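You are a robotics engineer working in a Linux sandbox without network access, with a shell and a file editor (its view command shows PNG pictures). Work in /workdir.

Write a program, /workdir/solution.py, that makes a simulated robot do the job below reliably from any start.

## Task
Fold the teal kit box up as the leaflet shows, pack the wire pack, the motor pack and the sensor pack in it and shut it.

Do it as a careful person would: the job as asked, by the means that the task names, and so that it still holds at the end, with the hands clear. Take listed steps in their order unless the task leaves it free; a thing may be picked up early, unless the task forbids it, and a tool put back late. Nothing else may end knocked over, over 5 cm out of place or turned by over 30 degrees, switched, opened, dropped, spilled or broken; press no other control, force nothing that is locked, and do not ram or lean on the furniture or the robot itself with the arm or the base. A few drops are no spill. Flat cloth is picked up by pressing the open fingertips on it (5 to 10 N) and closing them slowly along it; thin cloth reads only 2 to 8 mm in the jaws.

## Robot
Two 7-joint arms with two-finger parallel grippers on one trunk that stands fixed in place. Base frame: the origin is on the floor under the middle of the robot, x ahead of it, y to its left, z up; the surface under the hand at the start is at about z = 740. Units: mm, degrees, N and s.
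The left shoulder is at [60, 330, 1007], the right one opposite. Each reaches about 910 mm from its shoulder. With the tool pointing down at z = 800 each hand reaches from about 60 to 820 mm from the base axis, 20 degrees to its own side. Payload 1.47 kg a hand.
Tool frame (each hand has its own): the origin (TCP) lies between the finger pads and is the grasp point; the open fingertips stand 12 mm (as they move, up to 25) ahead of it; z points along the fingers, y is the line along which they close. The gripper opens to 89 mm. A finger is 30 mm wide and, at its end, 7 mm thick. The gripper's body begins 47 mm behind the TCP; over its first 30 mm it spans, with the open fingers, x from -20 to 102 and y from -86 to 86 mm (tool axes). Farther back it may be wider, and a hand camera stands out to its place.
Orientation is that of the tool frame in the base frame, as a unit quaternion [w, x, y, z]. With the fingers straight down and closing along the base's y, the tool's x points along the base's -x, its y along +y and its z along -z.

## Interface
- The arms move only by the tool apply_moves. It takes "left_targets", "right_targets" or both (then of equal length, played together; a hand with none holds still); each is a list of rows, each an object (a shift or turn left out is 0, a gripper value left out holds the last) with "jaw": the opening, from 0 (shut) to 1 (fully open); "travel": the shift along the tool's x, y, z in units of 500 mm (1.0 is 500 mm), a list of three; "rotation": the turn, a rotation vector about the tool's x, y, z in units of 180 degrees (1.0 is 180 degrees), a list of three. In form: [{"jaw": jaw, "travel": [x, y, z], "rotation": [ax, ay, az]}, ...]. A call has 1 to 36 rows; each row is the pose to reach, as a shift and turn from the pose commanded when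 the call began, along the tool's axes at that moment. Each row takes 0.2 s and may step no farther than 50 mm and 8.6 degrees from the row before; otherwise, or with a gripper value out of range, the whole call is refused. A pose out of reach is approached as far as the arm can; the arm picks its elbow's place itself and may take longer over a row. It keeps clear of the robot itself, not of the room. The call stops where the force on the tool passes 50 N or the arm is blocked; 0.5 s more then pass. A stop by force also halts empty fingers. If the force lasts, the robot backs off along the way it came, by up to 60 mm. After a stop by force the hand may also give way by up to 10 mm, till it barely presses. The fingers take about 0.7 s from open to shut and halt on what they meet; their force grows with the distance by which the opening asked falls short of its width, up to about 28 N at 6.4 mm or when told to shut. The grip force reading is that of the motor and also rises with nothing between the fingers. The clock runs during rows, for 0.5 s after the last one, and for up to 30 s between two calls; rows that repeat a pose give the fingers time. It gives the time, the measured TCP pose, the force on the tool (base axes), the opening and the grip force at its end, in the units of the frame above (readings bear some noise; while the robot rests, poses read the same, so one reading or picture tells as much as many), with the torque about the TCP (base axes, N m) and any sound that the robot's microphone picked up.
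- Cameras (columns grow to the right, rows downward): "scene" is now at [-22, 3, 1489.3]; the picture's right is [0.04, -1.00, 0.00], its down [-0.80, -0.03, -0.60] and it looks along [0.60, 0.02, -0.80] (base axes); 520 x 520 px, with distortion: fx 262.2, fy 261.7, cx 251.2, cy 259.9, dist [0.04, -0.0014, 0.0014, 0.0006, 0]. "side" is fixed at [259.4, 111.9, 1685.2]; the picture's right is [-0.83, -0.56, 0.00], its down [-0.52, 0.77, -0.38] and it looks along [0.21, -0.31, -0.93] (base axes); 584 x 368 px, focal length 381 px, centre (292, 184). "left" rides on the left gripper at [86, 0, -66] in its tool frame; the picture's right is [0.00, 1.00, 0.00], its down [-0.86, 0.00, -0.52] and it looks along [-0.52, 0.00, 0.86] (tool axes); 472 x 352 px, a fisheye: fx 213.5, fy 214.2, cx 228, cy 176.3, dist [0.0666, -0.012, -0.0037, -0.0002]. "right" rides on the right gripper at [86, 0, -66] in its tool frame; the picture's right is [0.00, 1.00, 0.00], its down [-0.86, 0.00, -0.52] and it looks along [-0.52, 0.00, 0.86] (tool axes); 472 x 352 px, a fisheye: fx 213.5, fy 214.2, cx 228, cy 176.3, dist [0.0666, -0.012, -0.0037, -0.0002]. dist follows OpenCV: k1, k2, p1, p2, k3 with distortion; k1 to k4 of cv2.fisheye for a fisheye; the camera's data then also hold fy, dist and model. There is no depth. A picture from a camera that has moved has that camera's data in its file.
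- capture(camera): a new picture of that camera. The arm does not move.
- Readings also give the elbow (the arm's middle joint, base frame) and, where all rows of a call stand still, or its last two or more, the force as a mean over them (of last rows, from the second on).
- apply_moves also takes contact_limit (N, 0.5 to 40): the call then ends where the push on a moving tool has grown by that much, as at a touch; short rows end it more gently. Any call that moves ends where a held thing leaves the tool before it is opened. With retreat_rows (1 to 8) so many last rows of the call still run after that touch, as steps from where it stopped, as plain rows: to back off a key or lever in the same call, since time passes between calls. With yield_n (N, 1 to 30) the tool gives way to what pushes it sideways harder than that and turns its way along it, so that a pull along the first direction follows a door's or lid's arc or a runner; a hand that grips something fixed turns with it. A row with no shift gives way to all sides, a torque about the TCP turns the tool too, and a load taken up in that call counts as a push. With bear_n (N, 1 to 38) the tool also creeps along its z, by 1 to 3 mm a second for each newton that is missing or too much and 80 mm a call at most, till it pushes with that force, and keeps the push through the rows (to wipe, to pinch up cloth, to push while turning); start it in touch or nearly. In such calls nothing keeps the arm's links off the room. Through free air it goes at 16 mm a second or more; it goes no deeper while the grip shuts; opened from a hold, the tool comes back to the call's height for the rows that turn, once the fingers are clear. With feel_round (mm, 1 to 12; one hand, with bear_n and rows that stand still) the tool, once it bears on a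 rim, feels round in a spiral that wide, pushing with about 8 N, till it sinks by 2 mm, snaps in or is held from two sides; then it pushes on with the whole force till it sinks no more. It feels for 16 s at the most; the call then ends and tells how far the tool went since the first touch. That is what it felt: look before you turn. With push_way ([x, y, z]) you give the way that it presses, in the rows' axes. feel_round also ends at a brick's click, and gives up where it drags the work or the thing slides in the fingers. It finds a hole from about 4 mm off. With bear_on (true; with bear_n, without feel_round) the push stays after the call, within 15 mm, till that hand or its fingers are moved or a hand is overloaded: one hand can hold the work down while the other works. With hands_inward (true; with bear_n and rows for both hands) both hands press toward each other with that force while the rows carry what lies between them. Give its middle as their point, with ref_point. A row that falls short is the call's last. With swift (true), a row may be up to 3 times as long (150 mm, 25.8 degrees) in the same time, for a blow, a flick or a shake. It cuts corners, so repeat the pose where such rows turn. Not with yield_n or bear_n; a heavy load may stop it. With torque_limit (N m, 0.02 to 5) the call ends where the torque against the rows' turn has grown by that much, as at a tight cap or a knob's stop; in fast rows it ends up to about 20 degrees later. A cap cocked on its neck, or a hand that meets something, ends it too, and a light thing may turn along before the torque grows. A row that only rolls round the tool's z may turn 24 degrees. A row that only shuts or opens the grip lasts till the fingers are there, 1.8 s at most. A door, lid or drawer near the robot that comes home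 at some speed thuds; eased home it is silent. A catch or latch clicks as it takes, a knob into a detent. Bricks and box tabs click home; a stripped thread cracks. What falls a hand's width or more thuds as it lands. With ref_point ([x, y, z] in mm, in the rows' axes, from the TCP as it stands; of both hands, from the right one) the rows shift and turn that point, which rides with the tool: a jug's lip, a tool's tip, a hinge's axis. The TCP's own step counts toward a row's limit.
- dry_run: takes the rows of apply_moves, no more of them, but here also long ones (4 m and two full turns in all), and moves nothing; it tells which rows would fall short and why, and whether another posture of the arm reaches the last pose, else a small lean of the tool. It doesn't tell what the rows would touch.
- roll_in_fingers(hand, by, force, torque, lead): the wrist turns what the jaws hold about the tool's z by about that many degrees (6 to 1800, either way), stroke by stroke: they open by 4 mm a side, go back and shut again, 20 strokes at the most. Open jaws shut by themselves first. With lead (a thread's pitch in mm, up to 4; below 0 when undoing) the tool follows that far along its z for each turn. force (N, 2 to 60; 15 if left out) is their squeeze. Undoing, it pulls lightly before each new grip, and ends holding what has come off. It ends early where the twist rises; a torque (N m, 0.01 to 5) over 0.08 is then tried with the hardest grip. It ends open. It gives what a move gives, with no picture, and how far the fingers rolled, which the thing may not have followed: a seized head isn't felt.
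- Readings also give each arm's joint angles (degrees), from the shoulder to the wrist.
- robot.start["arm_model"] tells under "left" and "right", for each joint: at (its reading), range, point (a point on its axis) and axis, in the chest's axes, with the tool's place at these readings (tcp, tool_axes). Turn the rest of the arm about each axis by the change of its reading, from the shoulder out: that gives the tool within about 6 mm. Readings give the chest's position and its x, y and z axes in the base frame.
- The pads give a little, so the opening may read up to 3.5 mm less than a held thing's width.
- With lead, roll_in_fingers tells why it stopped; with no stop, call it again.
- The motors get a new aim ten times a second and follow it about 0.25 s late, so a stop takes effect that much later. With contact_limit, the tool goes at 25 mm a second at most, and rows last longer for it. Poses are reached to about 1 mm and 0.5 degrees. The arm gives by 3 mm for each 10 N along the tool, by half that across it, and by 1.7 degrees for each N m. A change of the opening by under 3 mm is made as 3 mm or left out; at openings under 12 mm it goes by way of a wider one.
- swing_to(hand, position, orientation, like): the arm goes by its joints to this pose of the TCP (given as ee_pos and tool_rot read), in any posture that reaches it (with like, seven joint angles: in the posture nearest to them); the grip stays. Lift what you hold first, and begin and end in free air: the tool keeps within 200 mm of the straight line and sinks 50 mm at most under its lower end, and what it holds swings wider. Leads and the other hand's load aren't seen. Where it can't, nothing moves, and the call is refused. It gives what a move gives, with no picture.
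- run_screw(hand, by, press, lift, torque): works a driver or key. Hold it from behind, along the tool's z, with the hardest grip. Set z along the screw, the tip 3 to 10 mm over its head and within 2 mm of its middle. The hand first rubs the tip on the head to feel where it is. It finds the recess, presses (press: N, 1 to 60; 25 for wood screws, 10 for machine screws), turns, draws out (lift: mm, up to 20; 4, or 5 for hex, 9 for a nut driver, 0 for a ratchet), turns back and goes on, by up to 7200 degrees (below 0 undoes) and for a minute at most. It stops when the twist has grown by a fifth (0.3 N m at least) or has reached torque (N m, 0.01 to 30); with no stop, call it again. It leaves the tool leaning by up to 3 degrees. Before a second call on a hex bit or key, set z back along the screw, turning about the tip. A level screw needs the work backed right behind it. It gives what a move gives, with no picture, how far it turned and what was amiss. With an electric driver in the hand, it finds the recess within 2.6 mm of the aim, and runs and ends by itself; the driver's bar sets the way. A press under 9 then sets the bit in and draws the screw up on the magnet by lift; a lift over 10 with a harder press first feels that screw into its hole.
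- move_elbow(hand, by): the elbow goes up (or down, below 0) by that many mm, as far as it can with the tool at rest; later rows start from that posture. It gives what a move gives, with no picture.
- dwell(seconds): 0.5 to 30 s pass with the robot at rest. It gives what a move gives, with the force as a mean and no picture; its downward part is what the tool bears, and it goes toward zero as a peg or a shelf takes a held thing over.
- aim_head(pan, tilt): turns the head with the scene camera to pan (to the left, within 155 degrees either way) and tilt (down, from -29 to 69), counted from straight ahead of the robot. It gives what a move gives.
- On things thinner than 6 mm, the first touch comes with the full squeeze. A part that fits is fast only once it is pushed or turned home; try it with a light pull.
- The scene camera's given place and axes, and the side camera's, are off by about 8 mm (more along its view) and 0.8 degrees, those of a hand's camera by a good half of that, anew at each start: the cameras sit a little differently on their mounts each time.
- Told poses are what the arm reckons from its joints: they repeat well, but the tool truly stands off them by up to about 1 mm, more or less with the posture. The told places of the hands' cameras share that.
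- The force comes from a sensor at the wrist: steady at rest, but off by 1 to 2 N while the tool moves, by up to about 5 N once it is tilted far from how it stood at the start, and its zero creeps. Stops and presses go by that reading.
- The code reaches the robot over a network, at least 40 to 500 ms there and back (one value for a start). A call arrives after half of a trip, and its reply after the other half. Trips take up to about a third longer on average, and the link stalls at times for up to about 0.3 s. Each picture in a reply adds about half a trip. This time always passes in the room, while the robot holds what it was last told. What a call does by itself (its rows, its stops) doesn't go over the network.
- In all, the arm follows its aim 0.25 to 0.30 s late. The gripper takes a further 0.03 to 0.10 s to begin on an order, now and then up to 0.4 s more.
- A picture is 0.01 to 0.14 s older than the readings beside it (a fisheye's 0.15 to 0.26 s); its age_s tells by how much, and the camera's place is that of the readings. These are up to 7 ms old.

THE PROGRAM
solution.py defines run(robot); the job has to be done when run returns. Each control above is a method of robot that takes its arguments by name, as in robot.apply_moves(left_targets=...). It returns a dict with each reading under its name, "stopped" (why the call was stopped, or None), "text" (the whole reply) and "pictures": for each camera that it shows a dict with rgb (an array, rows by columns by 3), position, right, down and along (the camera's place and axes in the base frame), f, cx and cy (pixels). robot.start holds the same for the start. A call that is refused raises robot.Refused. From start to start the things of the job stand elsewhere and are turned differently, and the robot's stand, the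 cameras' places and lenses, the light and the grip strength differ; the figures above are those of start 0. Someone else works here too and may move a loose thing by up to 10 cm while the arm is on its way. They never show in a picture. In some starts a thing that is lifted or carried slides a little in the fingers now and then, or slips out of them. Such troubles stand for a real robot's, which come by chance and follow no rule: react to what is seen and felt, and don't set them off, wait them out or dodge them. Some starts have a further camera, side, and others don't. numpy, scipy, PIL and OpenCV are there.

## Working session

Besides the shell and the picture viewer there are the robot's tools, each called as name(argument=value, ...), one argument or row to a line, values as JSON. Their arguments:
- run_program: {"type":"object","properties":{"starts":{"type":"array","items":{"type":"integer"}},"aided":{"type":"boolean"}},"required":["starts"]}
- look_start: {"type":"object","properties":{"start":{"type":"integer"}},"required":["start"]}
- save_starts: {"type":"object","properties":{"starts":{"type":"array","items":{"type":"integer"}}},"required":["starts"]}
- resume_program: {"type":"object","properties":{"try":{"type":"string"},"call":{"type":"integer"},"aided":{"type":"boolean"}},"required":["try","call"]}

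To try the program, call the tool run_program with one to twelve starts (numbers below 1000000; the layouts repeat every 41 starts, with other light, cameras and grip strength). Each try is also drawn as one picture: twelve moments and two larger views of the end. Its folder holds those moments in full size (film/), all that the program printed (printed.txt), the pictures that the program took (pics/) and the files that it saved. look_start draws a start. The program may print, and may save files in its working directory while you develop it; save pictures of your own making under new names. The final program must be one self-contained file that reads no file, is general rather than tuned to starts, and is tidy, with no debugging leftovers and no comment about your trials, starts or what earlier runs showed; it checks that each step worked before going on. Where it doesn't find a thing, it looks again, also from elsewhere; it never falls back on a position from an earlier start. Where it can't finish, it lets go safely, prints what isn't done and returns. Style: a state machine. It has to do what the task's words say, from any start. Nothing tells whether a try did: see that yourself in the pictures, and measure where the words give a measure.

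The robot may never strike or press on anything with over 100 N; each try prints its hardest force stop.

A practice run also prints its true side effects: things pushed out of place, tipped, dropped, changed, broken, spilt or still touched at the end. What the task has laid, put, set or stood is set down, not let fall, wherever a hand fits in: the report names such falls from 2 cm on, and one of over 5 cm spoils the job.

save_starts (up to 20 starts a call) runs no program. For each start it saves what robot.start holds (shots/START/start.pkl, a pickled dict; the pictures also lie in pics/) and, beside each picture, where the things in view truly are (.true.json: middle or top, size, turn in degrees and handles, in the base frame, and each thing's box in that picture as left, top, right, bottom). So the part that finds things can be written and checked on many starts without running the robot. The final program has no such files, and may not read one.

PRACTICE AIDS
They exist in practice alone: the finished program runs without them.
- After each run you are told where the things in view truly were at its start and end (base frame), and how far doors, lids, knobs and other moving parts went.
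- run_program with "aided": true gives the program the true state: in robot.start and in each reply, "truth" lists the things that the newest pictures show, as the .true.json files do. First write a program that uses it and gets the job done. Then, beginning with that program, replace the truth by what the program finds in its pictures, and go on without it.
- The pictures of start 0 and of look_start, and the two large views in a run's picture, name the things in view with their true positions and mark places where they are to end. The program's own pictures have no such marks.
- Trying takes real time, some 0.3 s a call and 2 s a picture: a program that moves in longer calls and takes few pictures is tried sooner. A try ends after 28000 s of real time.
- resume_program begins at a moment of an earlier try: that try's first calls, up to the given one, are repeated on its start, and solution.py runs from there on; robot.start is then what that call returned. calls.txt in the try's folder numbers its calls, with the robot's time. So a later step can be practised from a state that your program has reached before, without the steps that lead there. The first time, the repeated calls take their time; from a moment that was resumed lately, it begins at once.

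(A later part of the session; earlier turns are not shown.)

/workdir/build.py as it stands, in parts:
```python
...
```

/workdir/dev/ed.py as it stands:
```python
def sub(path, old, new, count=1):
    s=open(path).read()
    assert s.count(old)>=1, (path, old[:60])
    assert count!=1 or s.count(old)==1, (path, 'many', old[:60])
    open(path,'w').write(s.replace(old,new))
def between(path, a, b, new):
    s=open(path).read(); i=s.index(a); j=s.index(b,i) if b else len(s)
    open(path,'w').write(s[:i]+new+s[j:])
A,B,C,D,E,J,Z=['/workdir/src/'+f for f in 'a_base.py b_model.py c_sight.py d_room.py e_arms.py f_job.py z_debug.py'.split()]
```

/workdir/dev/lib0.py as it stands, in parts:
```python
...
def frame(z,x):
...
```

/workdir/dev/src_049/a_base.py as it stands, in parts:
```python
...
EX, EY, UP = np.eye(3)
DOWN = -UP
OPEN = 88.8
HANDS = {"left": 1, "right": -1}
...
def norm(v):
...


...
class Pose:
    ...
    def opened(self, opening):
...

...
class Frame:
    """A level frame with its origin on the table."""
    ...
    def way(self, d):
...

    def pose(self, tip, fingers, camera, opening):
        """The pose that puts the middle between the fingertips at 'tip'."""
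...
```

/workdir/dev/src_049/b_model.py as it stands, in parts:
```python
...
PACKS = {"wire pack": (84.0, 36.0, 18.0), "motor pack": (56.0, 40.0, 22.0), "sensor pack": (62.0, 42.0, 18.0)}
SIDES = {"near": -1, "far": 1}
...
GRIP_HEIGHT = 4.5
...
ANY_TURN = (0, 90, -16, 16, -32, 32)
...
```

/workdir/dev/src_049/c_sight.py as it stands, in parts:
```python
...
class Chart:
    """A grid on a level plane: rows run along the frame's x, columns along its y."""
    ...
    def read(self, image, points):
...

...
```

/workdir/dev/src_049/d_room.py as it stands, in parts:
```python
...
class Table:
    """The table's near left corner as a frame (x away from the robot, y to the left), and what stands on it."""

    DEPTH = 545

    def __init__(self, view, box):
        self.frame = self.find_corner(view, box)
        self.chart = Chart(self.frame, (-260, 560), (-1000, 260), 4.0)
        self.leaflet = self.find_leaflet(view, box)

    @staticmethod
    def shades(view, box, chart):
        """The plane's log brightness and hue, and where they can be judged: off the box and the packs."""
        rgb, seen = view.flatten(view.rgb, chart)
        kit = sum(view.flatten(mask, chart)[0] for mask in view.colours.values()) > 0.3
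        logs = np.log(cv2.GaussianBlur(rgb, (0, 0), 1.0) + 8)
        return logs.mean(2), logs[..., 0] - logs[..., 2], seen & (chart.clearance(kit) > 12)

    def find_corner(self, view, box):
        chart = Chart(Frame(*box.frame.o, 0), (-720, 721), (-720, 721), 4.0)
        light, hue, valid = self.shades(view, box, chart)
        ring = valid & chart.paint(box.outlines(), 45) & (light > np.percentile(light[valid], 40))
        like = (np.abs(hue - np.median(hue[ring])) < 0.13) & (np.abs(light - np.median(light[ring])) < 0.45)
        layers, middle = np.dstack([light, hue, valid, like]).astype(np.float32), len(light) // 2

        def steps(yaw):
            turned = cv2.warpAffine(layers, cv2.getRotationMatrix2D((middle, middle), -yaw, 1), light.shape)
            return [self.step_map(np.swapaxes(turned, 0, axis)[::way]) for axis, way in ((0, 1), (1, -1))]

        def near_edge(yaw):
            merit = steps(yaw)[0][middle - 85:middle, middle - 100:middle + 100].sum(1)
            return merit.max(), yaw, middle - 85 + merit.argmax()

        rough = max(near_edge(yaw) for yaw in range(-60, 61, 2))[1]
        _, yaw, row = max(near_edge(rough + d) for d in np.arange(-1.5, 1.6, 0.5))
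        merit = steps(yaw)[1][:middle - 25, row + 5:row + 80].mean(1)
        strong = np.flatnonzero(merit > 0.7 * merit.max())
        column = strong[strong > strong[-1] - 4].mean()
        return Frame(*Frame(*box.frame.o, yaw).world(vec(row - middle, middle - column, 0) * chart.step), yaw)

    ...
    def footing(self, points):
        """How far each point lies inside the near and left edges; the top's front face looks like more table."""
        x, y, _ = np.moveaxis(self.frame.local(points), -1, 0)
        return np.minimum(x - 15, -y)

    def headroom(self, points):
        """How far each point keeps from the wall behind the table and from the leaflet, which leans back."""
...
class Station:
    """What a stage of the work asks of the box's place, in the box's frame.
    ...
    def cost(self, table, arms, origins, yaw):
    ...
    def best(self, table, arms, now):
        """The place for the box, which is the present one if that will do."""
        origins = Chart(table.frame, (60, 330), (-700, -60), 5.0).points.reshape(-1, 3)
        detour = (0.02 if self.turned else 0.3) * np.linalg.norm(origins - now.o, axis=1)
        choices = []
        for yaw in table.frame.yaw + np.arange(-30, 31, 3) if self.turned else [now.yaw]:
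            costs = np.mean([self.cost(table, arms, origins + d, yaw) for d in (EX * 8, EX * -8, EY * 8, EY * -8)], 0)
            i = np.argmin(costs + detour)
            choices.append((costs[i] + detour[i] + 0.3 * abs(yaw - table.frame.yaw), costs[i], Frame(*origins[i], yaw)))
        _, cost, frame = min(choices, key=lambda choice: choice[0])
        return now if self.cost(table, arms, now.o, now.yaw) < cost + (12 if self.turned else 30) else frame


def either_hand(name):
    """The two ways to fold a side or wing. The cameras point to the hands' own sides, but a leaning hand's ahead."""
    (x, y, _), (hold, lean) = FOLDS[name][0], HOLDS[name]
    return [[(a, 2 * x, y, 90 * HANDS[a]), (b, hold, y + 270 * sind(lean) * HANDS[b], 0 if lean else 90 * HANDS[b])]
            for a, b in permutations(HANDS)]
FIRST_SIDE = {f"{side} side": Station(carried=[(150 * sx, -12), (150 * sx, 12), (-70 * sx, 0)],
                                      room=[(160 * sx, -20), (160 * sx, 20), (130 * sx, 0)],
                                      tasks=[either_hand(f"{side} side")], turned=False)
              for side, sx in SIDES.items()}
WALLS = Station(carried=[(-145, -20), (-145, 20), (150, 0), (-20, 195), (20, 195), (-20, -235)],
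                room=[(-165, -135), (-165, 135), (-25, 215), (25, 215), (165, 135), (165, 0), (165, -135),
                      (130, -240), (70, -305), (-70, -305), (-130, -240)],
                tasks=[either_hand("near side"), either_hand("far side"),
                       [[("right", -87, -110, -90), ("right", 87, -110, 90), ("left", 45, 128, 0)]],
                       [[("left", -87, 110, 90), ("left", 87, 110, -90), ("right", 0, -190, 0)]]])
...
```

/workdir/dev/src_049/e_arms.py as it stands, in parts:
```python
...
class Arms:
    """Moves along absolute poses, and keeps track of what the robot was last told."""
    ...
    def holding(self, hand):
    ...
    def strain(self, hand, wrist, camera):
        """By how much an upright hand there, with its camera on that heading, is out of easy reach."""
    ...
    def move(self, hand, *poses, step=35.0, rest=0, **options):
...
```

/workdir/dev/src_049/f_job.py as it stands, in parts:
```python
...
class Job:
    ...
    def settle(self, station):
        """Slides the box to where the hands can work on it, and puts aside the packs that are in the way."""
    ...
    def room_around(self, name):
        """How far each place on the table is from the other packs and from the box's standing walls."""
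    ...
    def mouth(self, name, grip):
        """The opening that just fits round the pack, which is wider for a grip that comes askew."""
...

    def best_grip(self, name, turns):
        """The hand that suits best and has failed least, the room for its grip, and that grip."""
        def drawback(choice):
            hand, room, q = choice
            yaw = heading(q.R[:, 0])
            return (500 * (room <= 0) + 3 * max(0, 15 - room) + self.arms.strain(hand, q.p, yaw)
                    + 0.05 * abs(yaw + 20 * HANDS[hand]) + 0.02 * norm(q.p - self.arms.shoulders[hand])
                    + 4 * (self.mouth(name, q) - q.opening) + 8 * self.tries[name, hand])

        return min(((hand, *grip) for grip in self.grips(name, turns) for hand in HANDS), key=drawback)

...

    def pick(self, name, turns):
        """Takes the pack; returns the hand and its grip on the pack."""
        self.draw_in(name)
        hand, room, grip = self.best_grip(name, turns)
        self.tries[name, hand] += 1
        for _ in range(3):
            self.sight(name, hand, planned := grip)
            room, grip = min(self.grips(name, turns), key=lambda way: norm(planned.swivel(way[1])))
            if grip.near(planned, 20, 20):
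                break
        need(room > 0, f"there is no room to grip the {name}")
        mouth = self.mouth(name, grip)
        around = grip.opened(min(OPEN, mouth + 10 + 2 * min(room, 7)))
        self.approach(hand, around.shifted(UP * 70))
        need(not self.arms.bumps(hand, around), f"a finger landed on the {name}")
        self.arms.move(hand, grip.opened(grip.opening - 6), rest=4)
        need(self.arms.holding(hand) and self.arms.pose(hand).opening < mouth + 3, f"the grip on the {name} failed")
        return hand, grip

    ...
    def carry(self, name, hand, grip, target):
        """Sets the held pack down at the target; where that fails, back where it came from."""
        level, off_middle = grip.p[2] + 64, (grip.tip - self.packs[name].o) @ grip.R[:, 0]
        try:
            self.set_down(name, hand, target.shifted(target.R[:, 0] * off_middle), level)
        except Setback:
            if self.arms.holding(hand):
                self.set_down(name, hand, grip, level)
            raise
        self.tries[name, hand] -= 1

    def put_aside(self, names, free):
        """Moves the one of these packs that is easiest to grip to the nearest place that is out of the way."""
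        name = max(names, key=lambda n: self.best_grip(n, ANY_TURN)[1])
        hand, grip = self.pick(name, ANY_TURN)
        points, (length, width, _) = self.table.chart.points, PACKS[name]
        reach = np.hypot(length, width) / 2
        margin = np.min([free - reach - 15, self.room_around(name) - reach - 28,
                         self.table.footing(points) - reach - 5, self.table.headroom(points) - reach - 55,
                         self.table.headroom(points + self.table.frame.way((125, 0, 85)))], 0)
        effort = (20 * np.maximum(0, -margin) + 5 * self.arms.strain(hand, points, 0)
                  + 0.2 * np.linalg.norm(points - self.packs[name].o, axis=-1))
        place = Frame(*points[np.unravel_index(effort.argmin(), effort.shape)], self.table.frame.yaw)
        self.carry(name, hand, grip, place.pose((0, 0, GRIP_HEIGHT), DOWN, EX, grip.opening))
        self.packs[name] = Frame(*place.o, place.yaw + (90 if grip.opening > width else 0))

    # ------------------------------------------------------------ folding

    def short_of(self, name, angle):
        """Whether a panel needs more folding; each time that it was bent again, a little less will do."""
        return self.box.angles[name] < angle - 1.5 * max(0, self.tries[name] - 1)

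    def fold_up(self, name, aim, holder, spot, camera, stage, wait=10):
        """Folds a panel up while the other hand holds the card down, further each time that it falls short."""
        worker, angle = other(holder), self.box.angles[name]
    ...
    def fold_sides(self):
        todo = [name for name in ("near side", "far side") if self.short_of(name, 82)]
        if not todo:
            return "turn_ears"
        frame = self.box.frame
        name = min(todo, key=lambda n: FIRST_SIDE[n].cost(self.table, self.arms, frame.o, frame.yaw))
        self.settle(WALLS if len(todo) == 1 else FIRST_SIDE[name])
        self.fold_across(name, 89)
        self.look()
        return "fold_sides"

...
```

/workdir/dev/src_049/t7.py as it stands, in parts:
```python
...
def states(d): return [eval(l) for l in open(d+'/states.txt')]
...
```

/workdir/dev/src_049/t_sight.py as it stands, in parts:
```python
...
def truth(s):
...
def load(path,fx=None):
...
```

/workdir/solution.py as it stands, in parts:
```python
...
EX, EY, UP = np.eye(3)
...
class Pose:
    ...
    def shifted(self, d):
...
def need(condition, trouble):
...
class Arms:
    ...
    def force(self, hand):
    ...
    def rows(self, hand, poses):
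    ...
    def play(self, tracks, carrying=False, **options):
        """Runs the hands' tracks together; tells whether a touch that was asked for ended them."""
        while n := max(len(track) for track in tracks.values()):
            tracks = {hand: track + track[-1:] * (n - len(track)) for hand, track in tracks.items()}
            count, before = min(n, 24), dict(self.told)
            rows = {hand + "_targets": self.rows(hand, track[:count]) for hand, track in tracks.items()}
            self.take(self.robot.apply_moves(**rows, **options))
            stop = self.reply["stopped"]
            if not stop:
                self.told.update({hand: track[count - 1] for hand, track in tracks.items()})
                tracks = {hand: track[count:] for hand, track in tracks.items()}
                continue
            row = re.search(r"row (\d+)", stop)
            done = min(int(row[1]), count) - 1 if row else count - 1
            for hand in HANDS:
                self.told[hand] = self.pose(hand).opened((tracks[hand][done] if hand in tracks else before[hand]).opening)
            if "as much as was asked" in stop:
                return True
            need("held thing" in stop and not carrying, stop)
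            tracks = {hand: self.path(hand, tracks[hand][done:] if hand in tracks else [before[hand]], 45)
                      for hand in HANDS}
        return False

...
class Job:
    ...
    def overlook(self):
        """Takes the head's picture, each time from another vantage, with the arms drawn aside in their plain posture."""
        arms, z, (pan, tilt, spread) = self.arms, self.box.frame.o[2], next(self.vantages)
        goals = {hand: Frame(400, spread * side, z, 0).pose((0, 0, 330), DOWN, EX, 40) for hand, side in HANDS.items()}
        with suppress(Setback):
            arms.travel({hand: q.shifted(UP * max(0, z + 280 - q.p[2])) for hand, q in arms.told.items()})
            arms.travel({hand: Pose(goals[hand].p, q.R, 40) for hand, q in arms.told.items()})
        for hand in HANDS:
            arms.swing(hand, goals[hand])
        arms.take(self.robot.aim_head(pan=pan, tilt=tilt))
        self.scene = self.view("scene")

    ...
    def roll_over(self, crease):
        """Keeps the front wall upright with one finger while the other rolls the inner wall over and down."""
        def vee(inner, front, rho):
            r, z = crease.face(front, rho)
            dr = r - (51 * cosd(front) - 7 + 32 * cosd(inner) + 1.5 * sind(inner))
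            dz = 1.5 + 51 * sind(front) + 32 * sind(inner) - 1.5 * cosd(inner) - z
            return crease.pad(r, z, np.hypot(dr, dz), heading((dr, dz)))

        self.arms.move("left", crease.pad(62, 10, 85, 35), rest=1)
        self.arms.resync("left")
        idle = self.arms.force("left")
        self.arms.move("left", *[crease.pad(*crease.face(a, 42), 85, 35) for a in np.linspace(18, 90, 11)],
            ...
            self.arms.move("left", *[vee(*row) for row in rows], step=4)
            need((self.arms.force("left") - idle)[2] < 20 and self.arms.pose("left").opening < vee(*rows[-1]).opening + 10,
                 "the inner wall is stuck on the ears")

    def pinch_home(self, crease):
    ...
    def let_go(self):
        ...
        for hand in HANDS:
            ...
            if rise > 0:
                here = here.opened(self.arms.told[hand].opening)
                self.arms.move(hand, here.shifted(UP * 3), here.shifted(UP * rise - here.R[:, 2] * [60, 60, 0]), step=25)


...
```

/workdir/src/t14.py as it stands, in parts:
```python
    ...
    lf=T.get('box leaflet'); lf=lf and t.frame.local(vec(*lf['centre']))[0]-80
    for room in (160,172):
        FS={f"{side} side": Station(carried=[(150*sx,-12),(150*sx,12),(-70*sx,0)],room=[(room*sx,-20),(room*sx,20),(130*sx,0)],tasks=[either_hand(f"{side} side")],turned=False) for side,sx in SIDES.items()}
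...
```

```bash
cd /workdir && ./T 044_start11 44 55 'FS' b; grep -n "!" runs/044_start11/log.txt runs/046_start20/log.txt | head -5 | cut -c1-200; sed -n 1,12p runs/044_start11/log.txt | cut -c1-150
```

```text
#44 R(115 1 3) F(10 0 1) o46 b(-1 -1 0) 
#45 R(114 1 13) F(11 0 -1) o46 b(-1 -1 0) FS=11
#46 R(110 1 23) F(10 0 0) o46 b(-1 -1 0) FS=22
#47 R(106 1 31) F(10 -1 2) o46 b(-2 -1 0) FS=34
#48 R(99 1 39) F(10 -1 5) o46 b(-2 -1 0) FS=46
#49 R(91 1 46) F(9 -2 7) o46 b(-2 -1 0) FS=57
#50 R(83 1 50) F(8 -2 9) o46 b(-2 -1 0) FS=67
#51 R(104 1 33) F(9 -1 6) o46 b(-2 -1 0) FS=36
#52 R(130 1 35) F(0 0 0) o44 b(-2 -1 0) FS=31
#53 R(146 2 10) F(-3 -1 4) o0 b(-2 -1 0) FS=23
#54 R(62 1 26) F(5 -2 6) o0 b(-2 -1 0) FS=140
#55 R(60 1 24) F(6 -3 9) o0 b(-2 -1 0) FS=144
runs/044_start11/log.txt:30:   ! #266 heard: click, click
runs/046_start20/log.txt:6:   ! #57 stopped in row 3 (right hand): the force on the tool passed its limit at 50 N (the readings are from after the stop); the commanded pose is now the measured one
runs/046_start20/log.txt:9:   ! #58 left hand out of reach, approached as far as the arm can: row 3 (row 3: the arm would meet the other arm; short by 6.0 mm and 0.0 degrees)
runs/046_start20/log.txt:10:   ! #61 left hand out of reach, approached as far as the arm can: row 1 (row 1: the arm would meet the other arm; short by 19.0 mm and 0.0 degrees)
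runs/046_start20/log.txt:11:   ! #62 left hand out of reach, approached as far as the arm can: row 1 (row 1: the arm would meet the other arm; short by 24.0 mm and 0.0 degrees)
survey #0 0s
calibrate #6 12s
  cal z740.0 err(-0.1 0.8 0.0) table (189 247 0) (352 -724 -240) 3
fold_sides #32 61s
  glance #40 err(1.0 1.0 -0.1) ag0.83
  look #63 (381 -180 2) err(0.8 0.3 0.0) ag0.97 FS=89/88.1 FBE=-16/-15.9 FFE=-16/-15.9
  pick #68 motor pack right (432 79) err(0.4 1.1 0.4) o40.0
  look #77 (381 -180 1) err(1.0 0.3 -0.0) ag0.97 
  pick #83 wire pack left (353 100) err(-0.2 1.5 -0.1) o35.6
  look #92 (381 -180 1) err(1.2 0.5 -0.0) ag0.97 
  glance #94 err(1.0 1.0 0.0) ag0.78
  slide (381 -180 1) -> (374 -43 0) err(-1.1 1.0 -0.2)
```

```bash
cd /workdir && python3 - <<'E'
import glob,re
for d in sorted(glob.glob('runs/04[3-9]_*')):
    try: L=open(d+'/trace.txt').read().split('\n')
    except: continue
    for l in L:
        m=re.match(r'#(\d+) (fold_sides|fold_wings) [LR]\((1[2-5]\d) (-?\d+) (\d+)\) F\((-?\d+) (-?\d+) (-?\d+)\) o0 ',l)
        if m and int(m[5])<24 and (int(m[6])<=-2 or int(m[5])>13): print(d,l[:70])
E
```

```text
runs/043_start13 #401 fold_wings R(134 -205 6) F(-2 0 1) o0 | b(-0 -0 -0) NS=90 NWG=90 
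runs/044_start11 #53 fold_sides R(146 2 10) F(-3 -1 4) o0 | b(-2 -1 0) FS=23
runs/046_start20 #57 fold_sides R(143 1 17) F(0 0 0) o0 e8 | b(-0 -1 -0) FS=24
runs/048_start31 #57 fold_sides R(146 0 9) F(-4 -0 3) o0 e6 | b(-3 -1 -0) FS=31
runs/049_start75 #57 fold_sides R(151 2 21) F(-1 0 1) o0 e-3 | b(-0 -1 -0) FS=32
```

```bash
cd /workdir && python3 - <<'E'
import pickle,glob
for f in sorted(glob.glob('runs/049_start75/v*.pkl')):
    n=int(f[-8:-4])
    if 88<n<140:
        D=pickle.load(open(f,'rb')); print(n,D['name'],{k[0]:(v['centre'],v['yaw']) for k,v in D['now'].items() if k.endswith('pack')})
E
./T 049_start75 96 104
```

```text
91 left {'w': ([402.0, 91.0, 749.0], 172.0), 'm': ([512.0, 66.0, 751.0], 158.0), 's': ([593.0, -17.0, 749.0], -18.0)}
92 right {'w': ([402.0, 91.0, 749.0], 172.0), 'm': ([512.0, 66.0, 751.0], 158.0), 's': ([593.0, -17.0, 749.0], -18.0)}
94 left {'w': ([402.0, 91.0, 749.0], 172.0), 'm': ([512.0, 66.0, 751.0], 158.0), 's': ([593.0, -17.0, 749.0], -18.0)}
105 left {'w': ([628.0, 103.0, 749.0], 180.0), 'm': ([512.0, 66.0, 751.0], 158.0), 's': ([593.0, -17.0, 749.0], -18.0)}
106 right {'w': ([628.0, 103.0, 749.0], 180.0), 'm': ([512.0, 66.0, 751.0], 158.0), 's': ([593.0, -17.0, 749.0], -18.0)}
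108 left {'w': ([628.0, 103.0, 749.0], 180.0), 'm': ([512.0, 66.0, 751.0], 158.0), 's': ([593.0, -17.0, 749.0], -18.0)}
128 scene {'w': ([629.0, 103.0, 749.0], 180.0), 'm': ([512.0, 65.0, 751.0], 157.0), 's': ([593.0, -17.0, 749.0], -18.0)}
130 left {'w': ([629.0, 103.0, 749.0], 180.0), 'm': ([512.0, 65.0, 751.0], 157.0), 's': ([593.0, -17.0, 749.0], -18.0)}
131 right {'w': ([629.0, 103.0, 749.0], 180.0), 'm': ([512.0, 65.0, 751.0], 157.0), 's': ([593.0, -17.0, 749.0], -18.0)}
134 right {'w': ([629.0, 103.0, 749.0], 180.0), 'm': ([512.0, 65.0, 751.0], 157.0), 's': ([593.0, -17.0, 749.0], -18.0)}
#96 L(-4 254 8) F(-1 0 0) o60 e0  
#97 L(-4 254 4) F(-1 0 1) o36 e0  
#98 L(-4 254 69) F(-1 0 0) o36 e0  
#99 L(221 263 68) F(-1 0 0) o36 e-4  
#100 L(221 262 4) F(-1 0 1) o36 e-4  
#101 L(222 262 4) F(-1 0 1) o36 e-4  
#102 L(221 262 5) F(-1 0 0) o45 e-4  
#103 L(219 263 95) F(-1 0 0) o45 e-3  
#104 L(-3 84 179) F(-1 0 1) o19 e-1 R(0 -165 179) F(-1 0 0) o21 e6  
```

```bash
cd /workdir && python3 - <<'E'
exec(open('dev/ed.py').read())
between(J,'    def put_aside(self, names, free):','    # ------------------------------------------------------------ folding','''    def parking(self, name, hand, free):
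        """The effort for that hand of taking the pack to the nearest place that is out of the way, and the place."""
        table, points, reach = self.table, self.table.chart.points, np.hypot(*PACKS[name][:2]) / 2
        margin = np.min([free - reach - 15, self.room_around(name) - reach - 28,
                         table.footing(points) - reach - 5, table.headroom(points) - reach - 55,
                         table.headroom(points + table.frame.way((125, 0, 85)))], 0)
        effort = (4 * np.maximum(0, -margin) + self.arms.strain(hand, points, 0)
                  + 0.04 * np.linalg.norm(points - self.packs[name].o, axis=-1))
        return effort.min(), Frame(*points[np.unravel_index(effort.argmin(), effort.shape)], table.frame.yaw)

    def put_aside(self, names, free):
        """Moves the one of these packs that is easiest to grip out of the way."""
        name = max(names, key=lambda n: self.best_grip(n, ANY_TURN)[1])
        hand, grip = self.pick(name, ANY_TURN, {hand: self.parking(name, hand, free)[0] for hand in HANDS})
        _, place = self.parking(name, hand, free)
        self.carry(name, hand, grip, place.pose((0, 0, GRIP_HEIGHT), DOWN, EX, grip.opening))
        self.packs[name] = Frame(*place.o, place.yaw + (90 if grip.opening > PACKS[name][1] else 0))

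''')
sub(J,'''    def best_grip(self, name, turns):
        """The hand that suits best and has failed least, the room for its grip, and that grip."""''','''    def best_grip(self, name, turns, burdens=None):
        """The hand that suits best and has failed least, the room for its grip, and that grip."""''')
sub(J,'''+ 4 * (self.mouth(name, q) - q.opening) + 8 * self.tries[name, hand])''','''+ 4 * (self.mouth(name, q) - q.opening) + 8 * self.tries[name, hand]
                    + (burdens[hand] if burdens else 0))''')
sub(J,'def pick(self, name, turns):','def pick(self, name, turns, burdens=None):')
sub(J,'hand, room, grip = self.best_grip(name, turns)','hand, room, grip = self.best_grip(name, turns, burdens)')
sub(J,'''            if self.arms.holding(hand):
                self.arms.move(hand, here.opened(min(OPEN, here.opening + 15)), rest=3)''','''            if self.arms.holding(hand) or 1.5 < here.opening < 12:
                self.arms.move(hand, here.opened(min(OPEN, here.opening + 15)), rest=3)''')
sub(D,'    DEPTH = 545\n','    DEPTH, LENGTH = 545, 940\n')
sub(D,'''"""How far each point lies inside the near and left edges; the top's front face looks like more table."""''','''"""How far each point lies inside the table's free edges; the top's front face looks like more table."""''')
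sub(D,'return np.minimum(x - 15, -y)','return np.min([x - 15, -y, self.LENGTH + y], 0)')
sub(D,'room=[(160 * sx, -20), (160 * sx, 20), (130 * sx, 0)]','room=[(180 * sx, -20), (180 * sx, 20), (130 * sx, 0)]')
E
sed -i 's/for room in (160,172)/for room in (160,180)/' src/t14.py; python3 src/t14.py | grep -v "drag0 head[0-9]*', '\(far \|near\) c[0-9]* drag0 head\([2-9][0-9]\|[0-9][0-9][0-9]\)'"
cat > src/t15.py <<'E'
exec(open('/workdir/src/t_sight.py').read())
for s in range(41):
    T=truth(s)
    print(s,[ (n,t['centre'],t['size']) for n,t in T.items() if 'table' in n or 'bench' in n or 'desk' in n][:2]) if s<2 else None
print({n for s in range(41) for n in truth(s) if not n.startswith('teal')})
E
python3 src/t15.py
```

```text
1 boxx 192 est [344] true None ['near c144 drag102 head316', 'near c144 drag102 head316']
11 boxx 192 est [352] true 362 ['far  c0 drag0 head8', 'near c50 drag62 head319']
13 boxx 168 est [340, 340] true 376 ['far  c0 drag0 head19', 'far  c4 drag0 head19']
21 boxx 136 est [332, 332, 332, 332] true 371 ['far  c60 drag66 head45', 'far  c60 drag66 head45']
23 boxx 172 est [340] true None ['far  c0 drag0 head16', 'far  c18 drag0 head16']
27 boxx 164 est [328, 328, 332] true None ['near c0 drag0 head15', 'near c19 drag0 head15']
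31 boxx 192 est [348] true None ['far  c9 drag0 head4', 'far  c66 drag27 head31']
34 boxx 172 est [328, 328] true None ['far  c0 drag0 head4', 'near c37 drag43 head291']
0 []
1 []
{'motor pack', 'box leaflet', 'wire pack', 'ceiling light key', 'sensor pack', 'door lever'}
```

```bash
cd /workdir && cat > src/t14.py <<'E'
exec(open('/workdir/src/t_sight.py').read())
import os,re
class R: pass
seen={}
for d in sorted(glob.glob('/workdir/runs/04[3-9]_*')):
    s=int(d.split('start')[-1]); 
    try: S=[x for x in map(eval,open(d+'/states.txt')) if x['state']=='fold_sides'][0]
    except Exception: continue
    if S['calls']>45: continue
    seen.setdefault(s%41,[]).append(S['job'])
for L in sorted(seen):
    r=R(); r.start=pickle.load(open('/workdir/shots/%d/start.pkl'%L,'rb')); arms=Arms(r); T=truth(L)
    j=seen[L][-1]; t=Table.__new__(Table); t.frame=Frame(*j['table'][0]); t.leaflet=j['table'][1]; t.chart=Chart(t.frame,(-260,560),(-1000,260),4.0)
    f=Frame(*j['box']); out=[]
    FS={f"{side} side": Station(carried=[(150*sx,-12),(150*sx,12),(-70*sx,0)],room=[(180*sx,-20),(180*sx,20),(-137*sx,120),(-137*sx,-120)],tasks=[either_hand(f"{side} side")],turned=False) for side,sx in SIDES.items()}
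    G={n:FS[n].best(t,arms,f) for n in FS}
    old=min(FS,key=lambda n:FS[n].cost(t,arms,f.o,f.yaw))
    name=min(FS,key=lambda n:FS[n].cost(t,arms,G[n].o,f.yaw)+0.3*norm(G[n].o-f.o))
    if name!=old or norm(G[name].o-f.o)>0 or FS[name].cost(t,arms,f.o,f.yaw)>5: print(L,old[:4],name[:4],['%s c%.0f->%.0f %s'%(n[:4],FS[n].cost(t,arms,f.o,f.yaw),FS[n].cost(t,arms,G[n].o,f.yaw),(G[n].o-f.o)[:2].round()) for n in FS])
E
python3 src/t14.py
```

```text
1 near near ['near c162->0 [-87.  52.]', 'far  c186->0 [-124.  -25.]']
3 near near ['near c42->0 [-14.  11.]', 'far  c180->0 [-54.   0.]']
8 near near ['near c34->0 [-17.   2.]', 'far  c111->0 [-37.   2.]']
11 near far  ['near c50->2 [ 8. 61.]', 'far  c50->0 [-22.   1.]']
14 near far  ['near c112->0 [ 1. 61.]', 'far  c122->0 [-38.   1.]']
19 near far  ['near c20->20 [0. 0.]', 'far  c47->0 [ 2. 22.]']
20 near far  ['near c30->30 [0. 0.]', 'far  c35->0 [-20.  -1.]']
21 far  far  ['near c146->0 [ 39. 206.]', 'far  c60->0 [ 4. 66.]']
23 far  far  ['near c105->0 [ 3. 98.]', 'far  c18->18 [0. 0.]']
27 near near ['near c19->19 [0. 0.]', 'far  c59->0 [10. 76.]']
28 near far  ['near c20->20 [0. 0.]', 'far  c50->0 [-21.  -1.]']
31 far  far  ['near c118->0 [-17.  96.]', 'far  c66->0 [-27.   1.]']
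34 near far  ['near c37->0 [18. 43.]', 'far  c65->0 [-27.  -2.]']
36 near near ['near c20->20 [0. 0.]', 'far  c27->27 [0. 0.]']
```

```bash
cd /workdir && sed -i 's/(-137\*sx,120),(-137\*sx,-120)/(130*sx,0)/' src/t14.py && python3 src/t14.py && python3 - <<'E'
exec(open('dev/ed.py').read())
sub(J,'''        frame = self.box.frame
        name = min(todo, key=lambda n: FIRST_SIDE[n].cost(self.table, self.arms, frame.o, frame.yaw))
        self.settle(WALLS if len(todo) == 1 else FIRST_SIDE[name])
''','''        name = min(todo, key=lambda n: FIRST_SIDE[n].bother(self.table, self.arms, self.box.frame))
        self.settle(WALLS if len(todo) == 1 else FIRST_SIDE[name])
''')
sub(D,'''else 30) else frame
''','''else 30) else frame

    def bother(self, table, arms, now):
        """The cost at the best place, and that of getting there."""
        place = self.best(table, arms, now)
        return self.cost(table, arms, place.o, place.yaw) + 0.3 * norm(place.o - now.o)
''')
E
./build.py
```

```text
1 near near ['near c144->0 [-87.  52.]', 'far  c186->0 [-124.  -25.]']
11 near far  ['near c50->2 [ 8. 61.]', 'far  c50->0 [-22.   1.]']
19 near far  ['near c20->20 [0. 0.]', 'far  c47->0 [ 2. 22.]']
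20 near far  ['near c30->30 [0. 0.]', 'far  c35->0 [-20.  -1.]']
21 far  far  ['near c146->0 [104. 106.]', 'far  c60->0 [ 4. 66.]']
23 far  far  ['near c105->0 [ 3. 98.]', 'far  c18->18 [0. 0.]']
27 near near ['near c19->19 [0. 0.]', 'far  c59->0 [10. 76.]']
31 far  far  ['near c118->0 [-17.  96.]', 'far  c66->0 [-27.   1.]']
34 near far  ['near c37->0 [33. 28.]', 'far  c65->0 [-27.  -2.]']
36 near near ['near c20->20 [0. 0.]', 'far  c27->27 [0. 0.]']
1834 lines
```

```bash
cd /workdir && cat src/a_base.py && sed -n 60,140p src/b_model.py && awk 'length>120{print FILENAME": "FNR": "length}' src/[a-h]_*.py; python3 -m pyflakes --version 2>&1 | head -1
```

```text
import re
from collections import Counter
from contextlib import suppress
from itertools import cycle, permutations, product

import cv2
import numpy as np
from scipy.ndimage import map_coordinates
from scipy.optimize import least_squares
from scipy.spatial.transform import Rotation

EX, EY, UP = np.eye(3)
DOWN = -UP
OPEN = 88.8
HANDS = {"left": 1, "right": -1}


# ---------------------------------------------------------------- geometry

def vec(*v):
    return np.array(v, float)


def norm(v):
    return float(np.linalg.norm(v))


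def unit(v):
    return np.asarray(v, float) / norm(v)


def sind(a):
    return np.sin(np.radians(a))


def cosd(a):
    return np.cos(np.radians(a))


def wrap(a):
    return (a + 180) % 360 - 180


def heading(v):
    return np.degrees(np.arctan2(v[1], v[0]))


def other(hand):
    return "left" if hand == "right" else "right"


def turn(axis, degrees):
    return Rotation.from_rotvec(unit(axis) * np.radians(degrees)).as_matrix()


def leaning(toward, angle):
    """The way the fingers point when the hand leans over towards that side."""
    return DOWN * cosd(angle) - np.asarray(toward) * sind(angle)


def inside(outline, points, margin=0.0):
    """Which points lie within a convex outline, grown by the margin."""
    edges = np.roll(outline, -1, 0) - outline
    normals = edges[:, ::-1] * [1, -1] / np.linalg.norm(edges, axis=1)[:, None]
    normals *= np.sign(((outline - outline.mean(0)) * normals).sum(1))[:, None]
    return (points[..., :2] @ normals.T - (outline * normals).sum(1) <= margin).all(-1)


def tip_reach(opening):
    """How far the fingertips stand ahead of the TCP; the fingers swing on 55 mm links."""
    return np.sqrt(55.0 ** 2 - (35.5 - (OPEN - min(opening, OPEN)) / 2) ** 2) - 30.0


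class Pose:
    """A hand's TCP, its axes (as columns) and its opening."""

    def __init__(self, p, R, opening):
        self.p, self.R, self.opening = np.asarray(p, float), R, opening

    @property
    def tip(self):
        return self.p + self.R[:, 2] * tip_reach(self.opening)

    def shifted(self, d):
        return Pose(self.p + d, self.R, self.opening)

    def opened(self, opening):
        return Pose(self.p, self.R, opening)

    def swivel(self, goal):
        return Rotation.from_matrix(self.R.T @ goal.R).as_rotvec()

    def near(self, goal, distance, angle):
        return norm(goal.p - self.p) < distance and np.degrees(norm(self.swivel(goal))) < angle

    def between(self, goal, t):
        return Pose(self.p + (goal.p - self.p) * t, self.R @ Rotation.from_rotvec(self.swivel(goal) * t).as_matrix(),
                    self.opening + (goal.opening - self.opening) * t)

    def towards(self, goal, step, least=1):
        """Evenly spaced poses from here (left out) to the goal."""
        n = int(np.ceil(max(least, norm(goal.p - self.p) / step - 1e-6, np.degrees(norm(self.swivel(goal))) / 7)))
        return [self.between(goal, t) for t in np.arange(1, n + 1) / n]


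class Frame:
    """A level frame with its origin on the table."""

    def __init__(self, x, y, z, yaw):
        self.o, self.yaw, self.M = vec(x, y, z), wrap(yaw), turn(UP, yaw)

    def world(self, p):
        return self.o + np.asarray(p, float) @ self.M.T

    def local(self, p):
        return (np.asarray(p, float) - self.o) @ self.M

    def way(self, d):
        return self.M @ np.asarray(d, float)

    def pose(self, tip, fingers, camera, opening):
        """The pose that puts the middle between the fingertips at 'tip'."""
        z, x = unit(self.way(fingers)), self.way(camera)
        x = unit(x - z * (x @ z))
        return Pose(self.world(tip) - z * tip_reach(opening), np.column_stack([x, np.cross(z, x), z]), opening)




PANELS = make_panels()


def make_rim():
    """Points along the panels' outlines: panel, place, outward normal and whether the edge is a cut one."""
    owner, places, normals = [], [], []
    for i, panel in enumerate(PANELS.values()):
        for a, b in zip(panel.outline, np.roll(panel.outline, -1, 0)):
            n, normal = int(norm(b - a) / 6), unit((b - a)[::-1] * [1, -1])
            normal *= np.sign((a - panel.outline.mean(0)) @ normal)
            for k in range(n):
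                owner.append(i)
                places.append([*(a + (b - a) * (k + 0.5) / n), CARD / 2])
                normals.append([*normal, 0])
    places, normals = np.array(places), np.array(normals)
    joined = np.any([inside(panel.outline, places + normals * 0.5) for panel in PANELS.values()], 0)
    return np.array(owner), places, normals, ~joined


RIM_OWNER, RIM_PLACE, RIM_NORMAL, RIM_CUT = make_rim()


class Box:
    """Where the box lies and how far each of its creases is folded."""

    def __init__(self, frame, angles=None):
        self.frame, self.angles = frame, dict(angles or dict.fromkeys(PANELS, 0.0))

    def folded(self, angles):
        return Box(self.frame, {**self.angles, **angles})

    def placings(self):
        """For each panel, the turn and shift that take it from the flat blank to its place."""
        placed = {None: (self.frame.M, self.frame.o)}
        for name, panel in PANELS.items():
            R, t = placed[panel.parent]
            if self.angles[name]:
                fold = turn(np.cross(panel.out, UP), self.angles[name])
                R, t = R @ fold, t + R @ (panel.crease - fold @ panel.crease)
            placed[name] = R, t
        return np.array([placed[n][0] for n in PANELS]), np.array([placed[n][1] for n in PANELS])

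    def outlines(self):
        return [np.insert(panel.outline, 2, CARD / 2, 1) @ R.T + t
                for panel, R, t in zip(PANELS.values(), *self.placings())]

    def rim(self, eye, which=slice(None)):
        """The rim points on those faces that the eye sees, with their outward normals and the faces' normals."""
        R, t = (x[RIM_OWNER[which]] for x in self.placings())
        points = np.einsum("nij,nj->ni", R, RIM_PLACE[which]) + t
        faces = R[:, :, 2] * np.sign(((eye - points) * R[:, :, 2]).sum(1))[:, None]
        return points + faces * CARD / 2, np.einsum("nij,nj->ni", R, RIM_NORMAL[which]), faces

    def crossings(self, eye, points):
        """For each point and panel, at what share of the way to the point the sight line meets the panel."""
        shares = np.full((len(points), len(PANELS)), np.inf)
        for i, (panel, R, t) in enumerate(zip(PANELS.values(), *self.placings())):
            start, ways = (eye - t) @ R, (points - eye) @ R
            share = (CARD / 2 - start[2]) / np.where(np.abs(ways[:, 2]) < 1e-6, 1e-6, ways[:, 2])
            hit = inside(panel.outline, start + ways * share[:, None], 1.0) & (share > 0)
            shares[hit, i] = share[hit]
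        return shares


def pack_rim(name, frame):
    length, width, _ = PACKS[name]
    ring = [(1, 1), (1, 0), (1, -1), (0, -1), (-1, -1), (-1, 0), (-1, 1), (0, 1)]
    return frame.world([(a * length / 2, b * width / 2, 0) for a, b in ring])


src/e_arms.py: 101: 122
src/f_job.py: 62: 121
src/f_job.py: 388: 123
src/f_job.py: 684: 121
python3.13: No module named pyflakes
```

```bash
cd /workdir && python3 - <<'E'
exec(open('dev/ed.py').read())
sub(A,'import re\n','''"""Folds the teal kit box up, packs the three packs into it and shuts it.

The head's camera finds the flat blank, and the hands' cameras follow it through the work by fitting a model of
its panels to what they see. Units are mm, degrees and N."""

import re
''')
sub(E,'''                self.told[hand] = self.pose(hand).opened((tracks[hand][done] if hand in tracks else before[hand]).opening)
''','''                last = tracks[hand][done] if hand in tracks else before[hand]
                self.told[hand] = self.pose(hand).opened(last.opening)
''')
sub(J,'''"""Takes the head's picture, each time from another vantage, with the arms drawn aside in their plain posture."""''',
 '''"""Takes the head's picture, each time from another vantage, with the arms aside in their plain posture."""''')
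sub(J,'''            need((self.arms.force("left") - idle)[2] < 20 and self.arms.pose("left").opening < vee(*rows[-1]).opening + 10,
                 "the inner wall is stuck on the ears")
''','''            borne, lag = self.arms.force("left") - idle, self.arms.pose("left").opening - vee(*rows[-1]).opening
            need(borne[2] < 20 and lag < 10, "the inner wall is stuck on the ears")
''')
sub(J,'''                here = here.opened(self.arms.told[hand].opening)
                self.arms.move(hand, here.shifted(UP * 3), here.shifted(UP * rise - here.R[:, 2] * [60, 60, 0]), step=25)
''','''                here, back = here.opened(self.arms.told[hand].opening), here.R[:, 2] * [-60, -60, 0]
                self.arms.move(hand, here.shifted(UP * 3), here.shifted(UP * rise + back), step=25)
''')
E
awk 'length>120{print FILENAME": "FNR": "length}' src/[a-h]_*.py; ./build.py final && python3 - <<'E'
import ast,re,collections
s=open('/workdir/solution.py').read(); t=ast.parse(s)
names=collections.Counter(re.findall(r'[A-Za-z_]\w*',s))
for n in ast.walk(t):
    if isinstance(n,(ast.FunctionDef,ast.ClassDef)) and names[n.name]<2: print('unused def',n.name)
    if isinstance(n,ast.FunctionDef):
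        st={x.id for x in ast.walk(n) if isinstance(x,ast.Name) and isinstance(x.ctx,ast.Store)}|{a.arg for a in n.args.args}
        ld={x.id for x in ast.walk(n) if isinstance(x,ast.Name) and isinstance(x.ctx,ast.Load)}
        u=st-ld-{'_','self'}
        if u: print(n.name,'unused',u)
for n in t.body:
    if isinstance(n,ast.Assign):
        for x in ast.walk(n.targets[0]):
            if isinstance(x,ast.Name) and names[x.id]<2: print('unused const',x.id)
    if isinstance(n,(ast.Import,ast.ImportFrom)):
        for a in n.names:
            if names[a.asname or a.name]<2: print('unused import',a.name)
E
./build.py
```

```text
1716 lines
shades unused {'box'}
1840 lines
```

```bash
cd /workdir && sed -i 's/def shades(view, box, chart)/def shades(view, chart)/; s/self.shades(view, box, /self.shades(view, /' src/d_room.py && grep -n "shades" src/d_room.py && ./build.py
```

```text
14:    def shades(view, chart):
23:        light, hue, valid = self.shades(view, chart)
53:        light, _, _ = self.shades(view, self.chart)
1840 lines
```

run_program(
  starts=[93,101,102,113,116,114,105,118,109,83,95,103],
  aided=true,
)

```text
start 93: the program ran to its end; ended at 1103 s after 530 calls; force stops 0; side effects: none; picture: runs/051_start93/film.png
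truly, at the start (base frame, mm): teal kit box middle [380.0, -181.0, 741.0], turned -179.0 degrees; wire pack middle [353.0, 98.0, 749.0], turned -83.0 degrees; teal kit box inside top [380.0, -182.0, 743.0], turned -179.0 degrees; motor pack middle [432.0, 79.0, 751.0], turned 48.0 degrees; sensor pack middle [587.0, 146.0, 749.0], turned -26.0 degrees; teal kit box left side middle [492.0, -178.0, 741.0], turned to -0.0 degrees (shut 90.0, open 0.0); box leaflet middle [631.0, -239.0, 873.0], turned -93.0 degrees; teal kit box back wall middle [383.0, -278.0, 741.0], turned to -0.0 degrees (shut 90.0, open 0.0); teal kit box left back ear middle [495.0, -275.0, 741.0], turned to 0.0 degrees (shut 90.0, open 0.0); teal kit box front wall middle [378.0, -83.0, 741.0], turned to -0.0 degrees (shut 90.0, open 0.0); teal kit box left front ear middle [490.0, -80.0, 741.0], turned to -0.0 degrees (shut 90.0, open 0.0); teal kit box right side middle [268.0, -183.0, 741.0], turned to -0.0 degrees (shut 90.0, open 0.0); teal kit box wall top middle [377.0, -54.0, 741.0], turned to -0.0 degrees (shut 90.0, open 0.0); teal kit box right back ear middle [271.0, -280.0, 741.0], turned to 0.0 degrees (shut 90.0, open 0.0); teal kit box lid middle [385.0, -370.0, 741.0], turned to -0.0 degrees (shut 90.0, open 0.0); teal kit box inner wall middle [376.0, -26.0, 741.0], turned to -0.0 degrees (shut 90.0, open 0.0)
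truly, at the end (base frame, mm): teal kit box middle [417.0, -32.0, 741.0], turned -179.0 degrees; wire pack middle [372.0, -37.0, 752.0], turned 91.0 degrees; teal kit box inside top [417.0, -34.0, 743.0], turned -179.0 degrees; motor pack middle [414.0, -34.0, 754.0], turned -90.0 degrees; sensor pack middle [466.0, -30.0, 752.0], turned -90.0 degrees; teal kit box wall top middle [417.0, 37.0, 792.0], turned to 94.8 degrees (shut 90.0, open 0.0); teal kit box front wall middle [417.0, 40.0, 767.0], turned to 89.5 degrees (shut 90.0, open 0.0); teal kit box inner wall middle [417.0, 33.0, 767.0], turned to 84.4 degrees (shut 90.0, open 0.0); teal kit box lid flap middle [417.0, 28.0, 765.0], turned to 84.7 degrees (shut 90.0, open 0.0); teal kit box lid middle [417.0, -39.0, 789.0], turned to 95.0 degrees (shut 90.0, open 0.0); teal kit box left front ear middle [474.0, 37.0, 767.0], turned to 89.6 degrees (shut 90.0, open 0.0); teal kit box right front ear middle [359.0, 36.0, 767.0], turned to 89.6 degrees (shut 90.0, open 0.0); teal kit box left lid wing middle [500.0, -36.0, 770.0], turned to 89.2 degrees (shut 90.0, open 0.0); teal kit box right lid wing middle [335.0, -38.0, 770.0], turned to 89.0 degrees (shut 90.0, open 0.0); teal kit box left side middle [504.0, -31.0, 767.0], turned to 89.8 degrees (shut 90.0, open 0.0); teal kit box right side middle [331.0, -33.0, 767.0], turned to 89.8 degrees (shut 90.0, open 0.0)
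truly, parts that move: teal kit box left side turns from 90 (shut) to 0 (open) degrees: -0 at the start, -0 to 149.3 on the way, 89.8 at the end; teal kit box back wall turns from 90 (shut) to 0 (open) degrees: -0 at the start, -0.3 to 90.5 on the way, 87.7 at the end; teal kit box left back ear turns from 90 (shut) to 0 (open) degrees: 0 at the start, -38.7 to 145.7 on the way, 89.5 at the end; teal kit box front wall turns from 90 (shut) to 0 (open) degrees: -0 at the start, -0.1 to 90.7 on the way, 89.5 at the end; teal kit box left front ear turns from 90 (shut) to 0 (open) degrees: -0 at the start, -38.8 to 145.7 on the way, 89.6 at the end; teal kit box right side turns from 90 (shut) to 0 (open) degrees: -0 at the start, -0 to 147.9 on the way, 89.8 at the end; teal kit box wall top turns from 90 (shut) to 0 (open) degrees: -0 at the start, -0 to 145.4 on the way, 94.8 at the end; teal kit box right back ear turns from 90 (shut) to 0 (open) degrees: 0 at the start, -33 to 145 on the way, 89.5 at the end
Setback in pack: the grip on the wire pack failed
The box is folded, packed and shut.

start 101: the program ran to its end; ended at 1088 s after 545 calls; force stops 0; side effects: none; picture: runs/051_start101/film.png
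truly, at the start (base frame, mm): teal kit box middle [378.0, -149.0, 741.0], turned -178.0 degrees; wire pack middle [371.0, 103.0, 749.0], turned -121.0 degrees; teal kit box inside top [378.0, -150.0, 743.0], turned -178.0 degrees; motor pack middle [258.0, 87.0, 751.0], turned -88.0 degrees; sensor pack middle [516.0, 93.0, 749.0], turned -121.0 degrees; teal kit box left back ear middle [492.0, -242.0, 741.0], turned to 0.0 degrees (shut 90.0, open 0.0); box leaflet middle [632.0, -381.0, 873.0], turned -94.0 degrees; teal kit box left side middle [490.0, -146.0, 741.0], turned to -0.0 degrees (shut 90.0, open 0.0); teal kit box left lid wing middle [484.0, -338.0, 741.0], turned to 0.0 degrees (shut 90.0, open 0.0); teal kit box back wall middle [380.0, -246.0, 741.0], turned to -0.0 degrees (shut 90.0, open 0.0); ceiling light key middle [739.0, -50.0, 1100.0], slid to -0.0 (shut 0.0, open 2.0); teal kit box left front ear middle [487.0, -48.0, 741.0], turned to -0.0 degrees (shut 90.0, open 0.0); teal kit box lid middle [383.0, -338.0, 741.0], turned to -0.0 degrees (shut 90.0, open 0.0); teal kit box inner wall middle [374.0, 6.0, 741.0], turned to -0.0 degrees (shut 90.0, open 0.0); teal kit box front wall middle [375.0, -51.0, 741.0], turned to -0.0 degrees (shut 90.0, open 0.0); teal kit box wall top middle [374.0, -23.0, 741.0], turned to -0.0 degrees (shut 90.0, open 0.0)
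truly, at the end (base frame, mm): teal kit box middle [396.0, -87.0, 741.0], turned -180.0 degrees; wire pack middle [350.0, -90.0, 752.0], turned -89.0 degrees; teal kit box inside top [396.0, -89.0, 743.0], turned -180.0 degrees; motor pack middle [395.0, -87.0, 754.0], turned 91.0 degrees; sensor pack middle [445.0, -85.0, 752.0], turned 91.0 degrees; teal kit box wall top middle [396.0, -18.0, 793.0], turned to 89.4 degrees (shut 90.0, open 0.0); teal kit box front wall middle [396.0, -15.0, 767.0], turned to 89.4 degrees (shut 90.0, open 0.0); teal kit box inner wall middle [396.0, -22.0, 767.0], turned to 89.9 degrees (shut 90.0, open 0.0); teal kit box lid flap middle [396.0, -27.0, 766.0], turned to 84.9 degrees (shut 90.0, open 0.0); teal kit box lid middle [396.0, -94.0, 790.0], turned to 94.8 degrees (shut 90.0, open 0.0); teal kit box right front ear middle [339.0, -19.0, 767.0], turned to 89.6 degrees (shut 90.0, open 0.0); teal kit box left front ear middle [453.0, -18.0, 767.0], turned to 89.6 degrees (shut 90.0, open 0.0); teal kit box right lid wing middle [314.0, -92.0, 770.0], turned to 89.6 degrees (shut 90.0, open 0.0); teal kit box left lid wing middle [479.0, -91.0, 770.0], turned to 88.7 degrees (shut 90.0, open 0.0); teal kit box right side middle [310.0, -87.0, 767.0], turned to 89.7 degrees (shut 90.0, open 0.0); teal kit box left side middle [483.0, -87.0, 767.0], turned to 89.7 degrees (shut 90.0, open 0.0)
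truly, parts that move: teal kit box left back ear turns from 90 (shut) to 0 (open) degrees: 0 at the start, -48 to 146.4 on the way, 89.5 at the end; teal kit box left side turns from 90 (shut) to 0 (open) degrees: -0 at the start, -0 to 151.7 on the way, 89.7 at the end; teal kit box left lid wing turns from 90 (shut) to 0 (open) degrees: 0 at the start, 0 to 150.3 on the way, 88.7 at the end; teal kit box back wall turns from 90 (shut) to 0 (open) degrees: -0 at the start, -0.4 to 90.5 on the way, 87.7 at the end; ceiling light key slides from 0 (shut) to 2 (open) mm: -0 at the start, -0 to -0 on the way, -0 at the end; teal kit box left front ear turns from 90 (shut) to 0 (open) degrees: -0 at the start, -48 to 146.8 on the way, 89.6 at the end; teal kit box lid turns from 90 (shut) to 0 (open) degrees: -0 at the start, -0.7 to 94.8 on the way, 94.8 at the end; teal kit box inner wall turns from 90 (shut) to 0 (open) degrees: -0 at the start, -0 to 110.4 on the way, 89.9 at the end
The box is folded, packed and shut.

start 102: the program ran to its end; ended at 978 s after 486 calls; force stops 0; side effects: none; picture: runs/051_start102/film.png
truly, at the start (base frame, mm): teal kit box middle [487.0, -168.0, 741.0], turned -170.0 degrees; wire pack middle [357.0, 103.0, 749.0], turned 66.0 degrees; teal kit box inside top [487.0, -170.0, 743.0], turned -170.0 degrees; motor pack middle [658.0, 188.0, 751.0], turned 51.0 degrees; sensor pack middle [564.0, 83.0, 749.0], turned -42.0 degrees; teal kit box right side middle [377.0, -187.0, 741.0], turned to -0.0 degrees (shut 90.0, open 0.0); teal kit box right front ear middle [360.0, -91.0, 741.0], turned to -0.0 degrees (shut 90.0, open 0.0); teal kit box right back ear middle [394.0, -283.0, 741.0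], turned to 0.0 degrees (shut 90.0, open 0.0); teal kit box front wall middle [470.0, -72.0, 741.0], turned to -0.0 degrees (shut 90.0, open 0.0); teal kit box back wall middle [504.0, -264.0, 741.0], turned to -0.0 degrees (shut 90.0, open 0.0); teal kit box wall top middle [465.0, -44.0, 741.0], turned to -0.0 degrees (shut 90.0, open 0.0); teal kit box inner wall middle [460.0, -16.0, 741.0], turned to -0.0 degrees (shut 90.0, open 0.0); teal kit box left side middle [598.0, -149.0, 741.0], turned to -0.0 degrees (shut 90.0, open 0.0); teal kit box left front ear middle [581.0, -53.0, 741.0], turned to -0.0 degrees (shut 90.0, open 0.0); teal kit box right lid wing middle [421.0, -375.0, 741.0], turned to 0.0 degrees (shut 90.0, open 0.0); teal kit box left back ear middle [614.0, -244.0, 741.0], turned to 0.0 degrees (shut 90.0, open 0.0)
truly, at the end (base frame, mm): teal kit box middle [486.0, -5.0, 741.0], turned -179.0 degrees; wire pack middle [438.0, -3.0, 752.0], turned -89.0 degrees; teal kit box inside top [486.0, -7.0, 743.0], turned -179.0 degrees; motor pack middle [487.0, -1.0, 754.0], turned 91.0 degrees; sensor pack middle [536.0, -3.0, 752.0], turned -89.0 degrees; teal kit box wall top middle [484.0, 63.0, 792.0], turned to 90.8 degrees (shut 90.0, open 0.0); teal kit box front wall middle [484.0, 67.0, 767.0], turned to 89.4 degrees (shut 90.0, open 0.0); teal kit box lid flap middle [484.0, 55.0, 768.0], turned to 86.0 degrees (shut 90.0, open 0.0); teal kit box inner wall middle [484.0, 59.0, 767.0], turned to 88.4 degrees (shut 90.0, open 0.0); teal kit box lid middle [486.0, -12.0, 791.0], turned to 93.7 degrees (shut 90.0, open 0.0); teal kit box left front ear middle [541.0, 65.0, 767.0], turned to 89.6 degrees (shut 90.0, open 0.0); teal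 kit box right front ear middle [427.0, 62.0, 767.0], turned to 89.6 degrees (shut 90.0, open 0.0); teal kit box left lid wing middle [568.0, -8.0, 771.0], turned to 88.5 degrees (shut 90.0, open 0.0); teal kit box right lid wing middle [403.0, -11.0, 771.0], turned to 89.0 degrees (shut 90.0, open 0.0); teal kit box left side middle [572.0, -3.0, 767.0], turned to 89.5 degrees (shut 90.0, open 0.0); teal kit box right side middle [399.0, -7.0, 767.0], turned to 89.5 degrees (shut 90.0, open 0.0)
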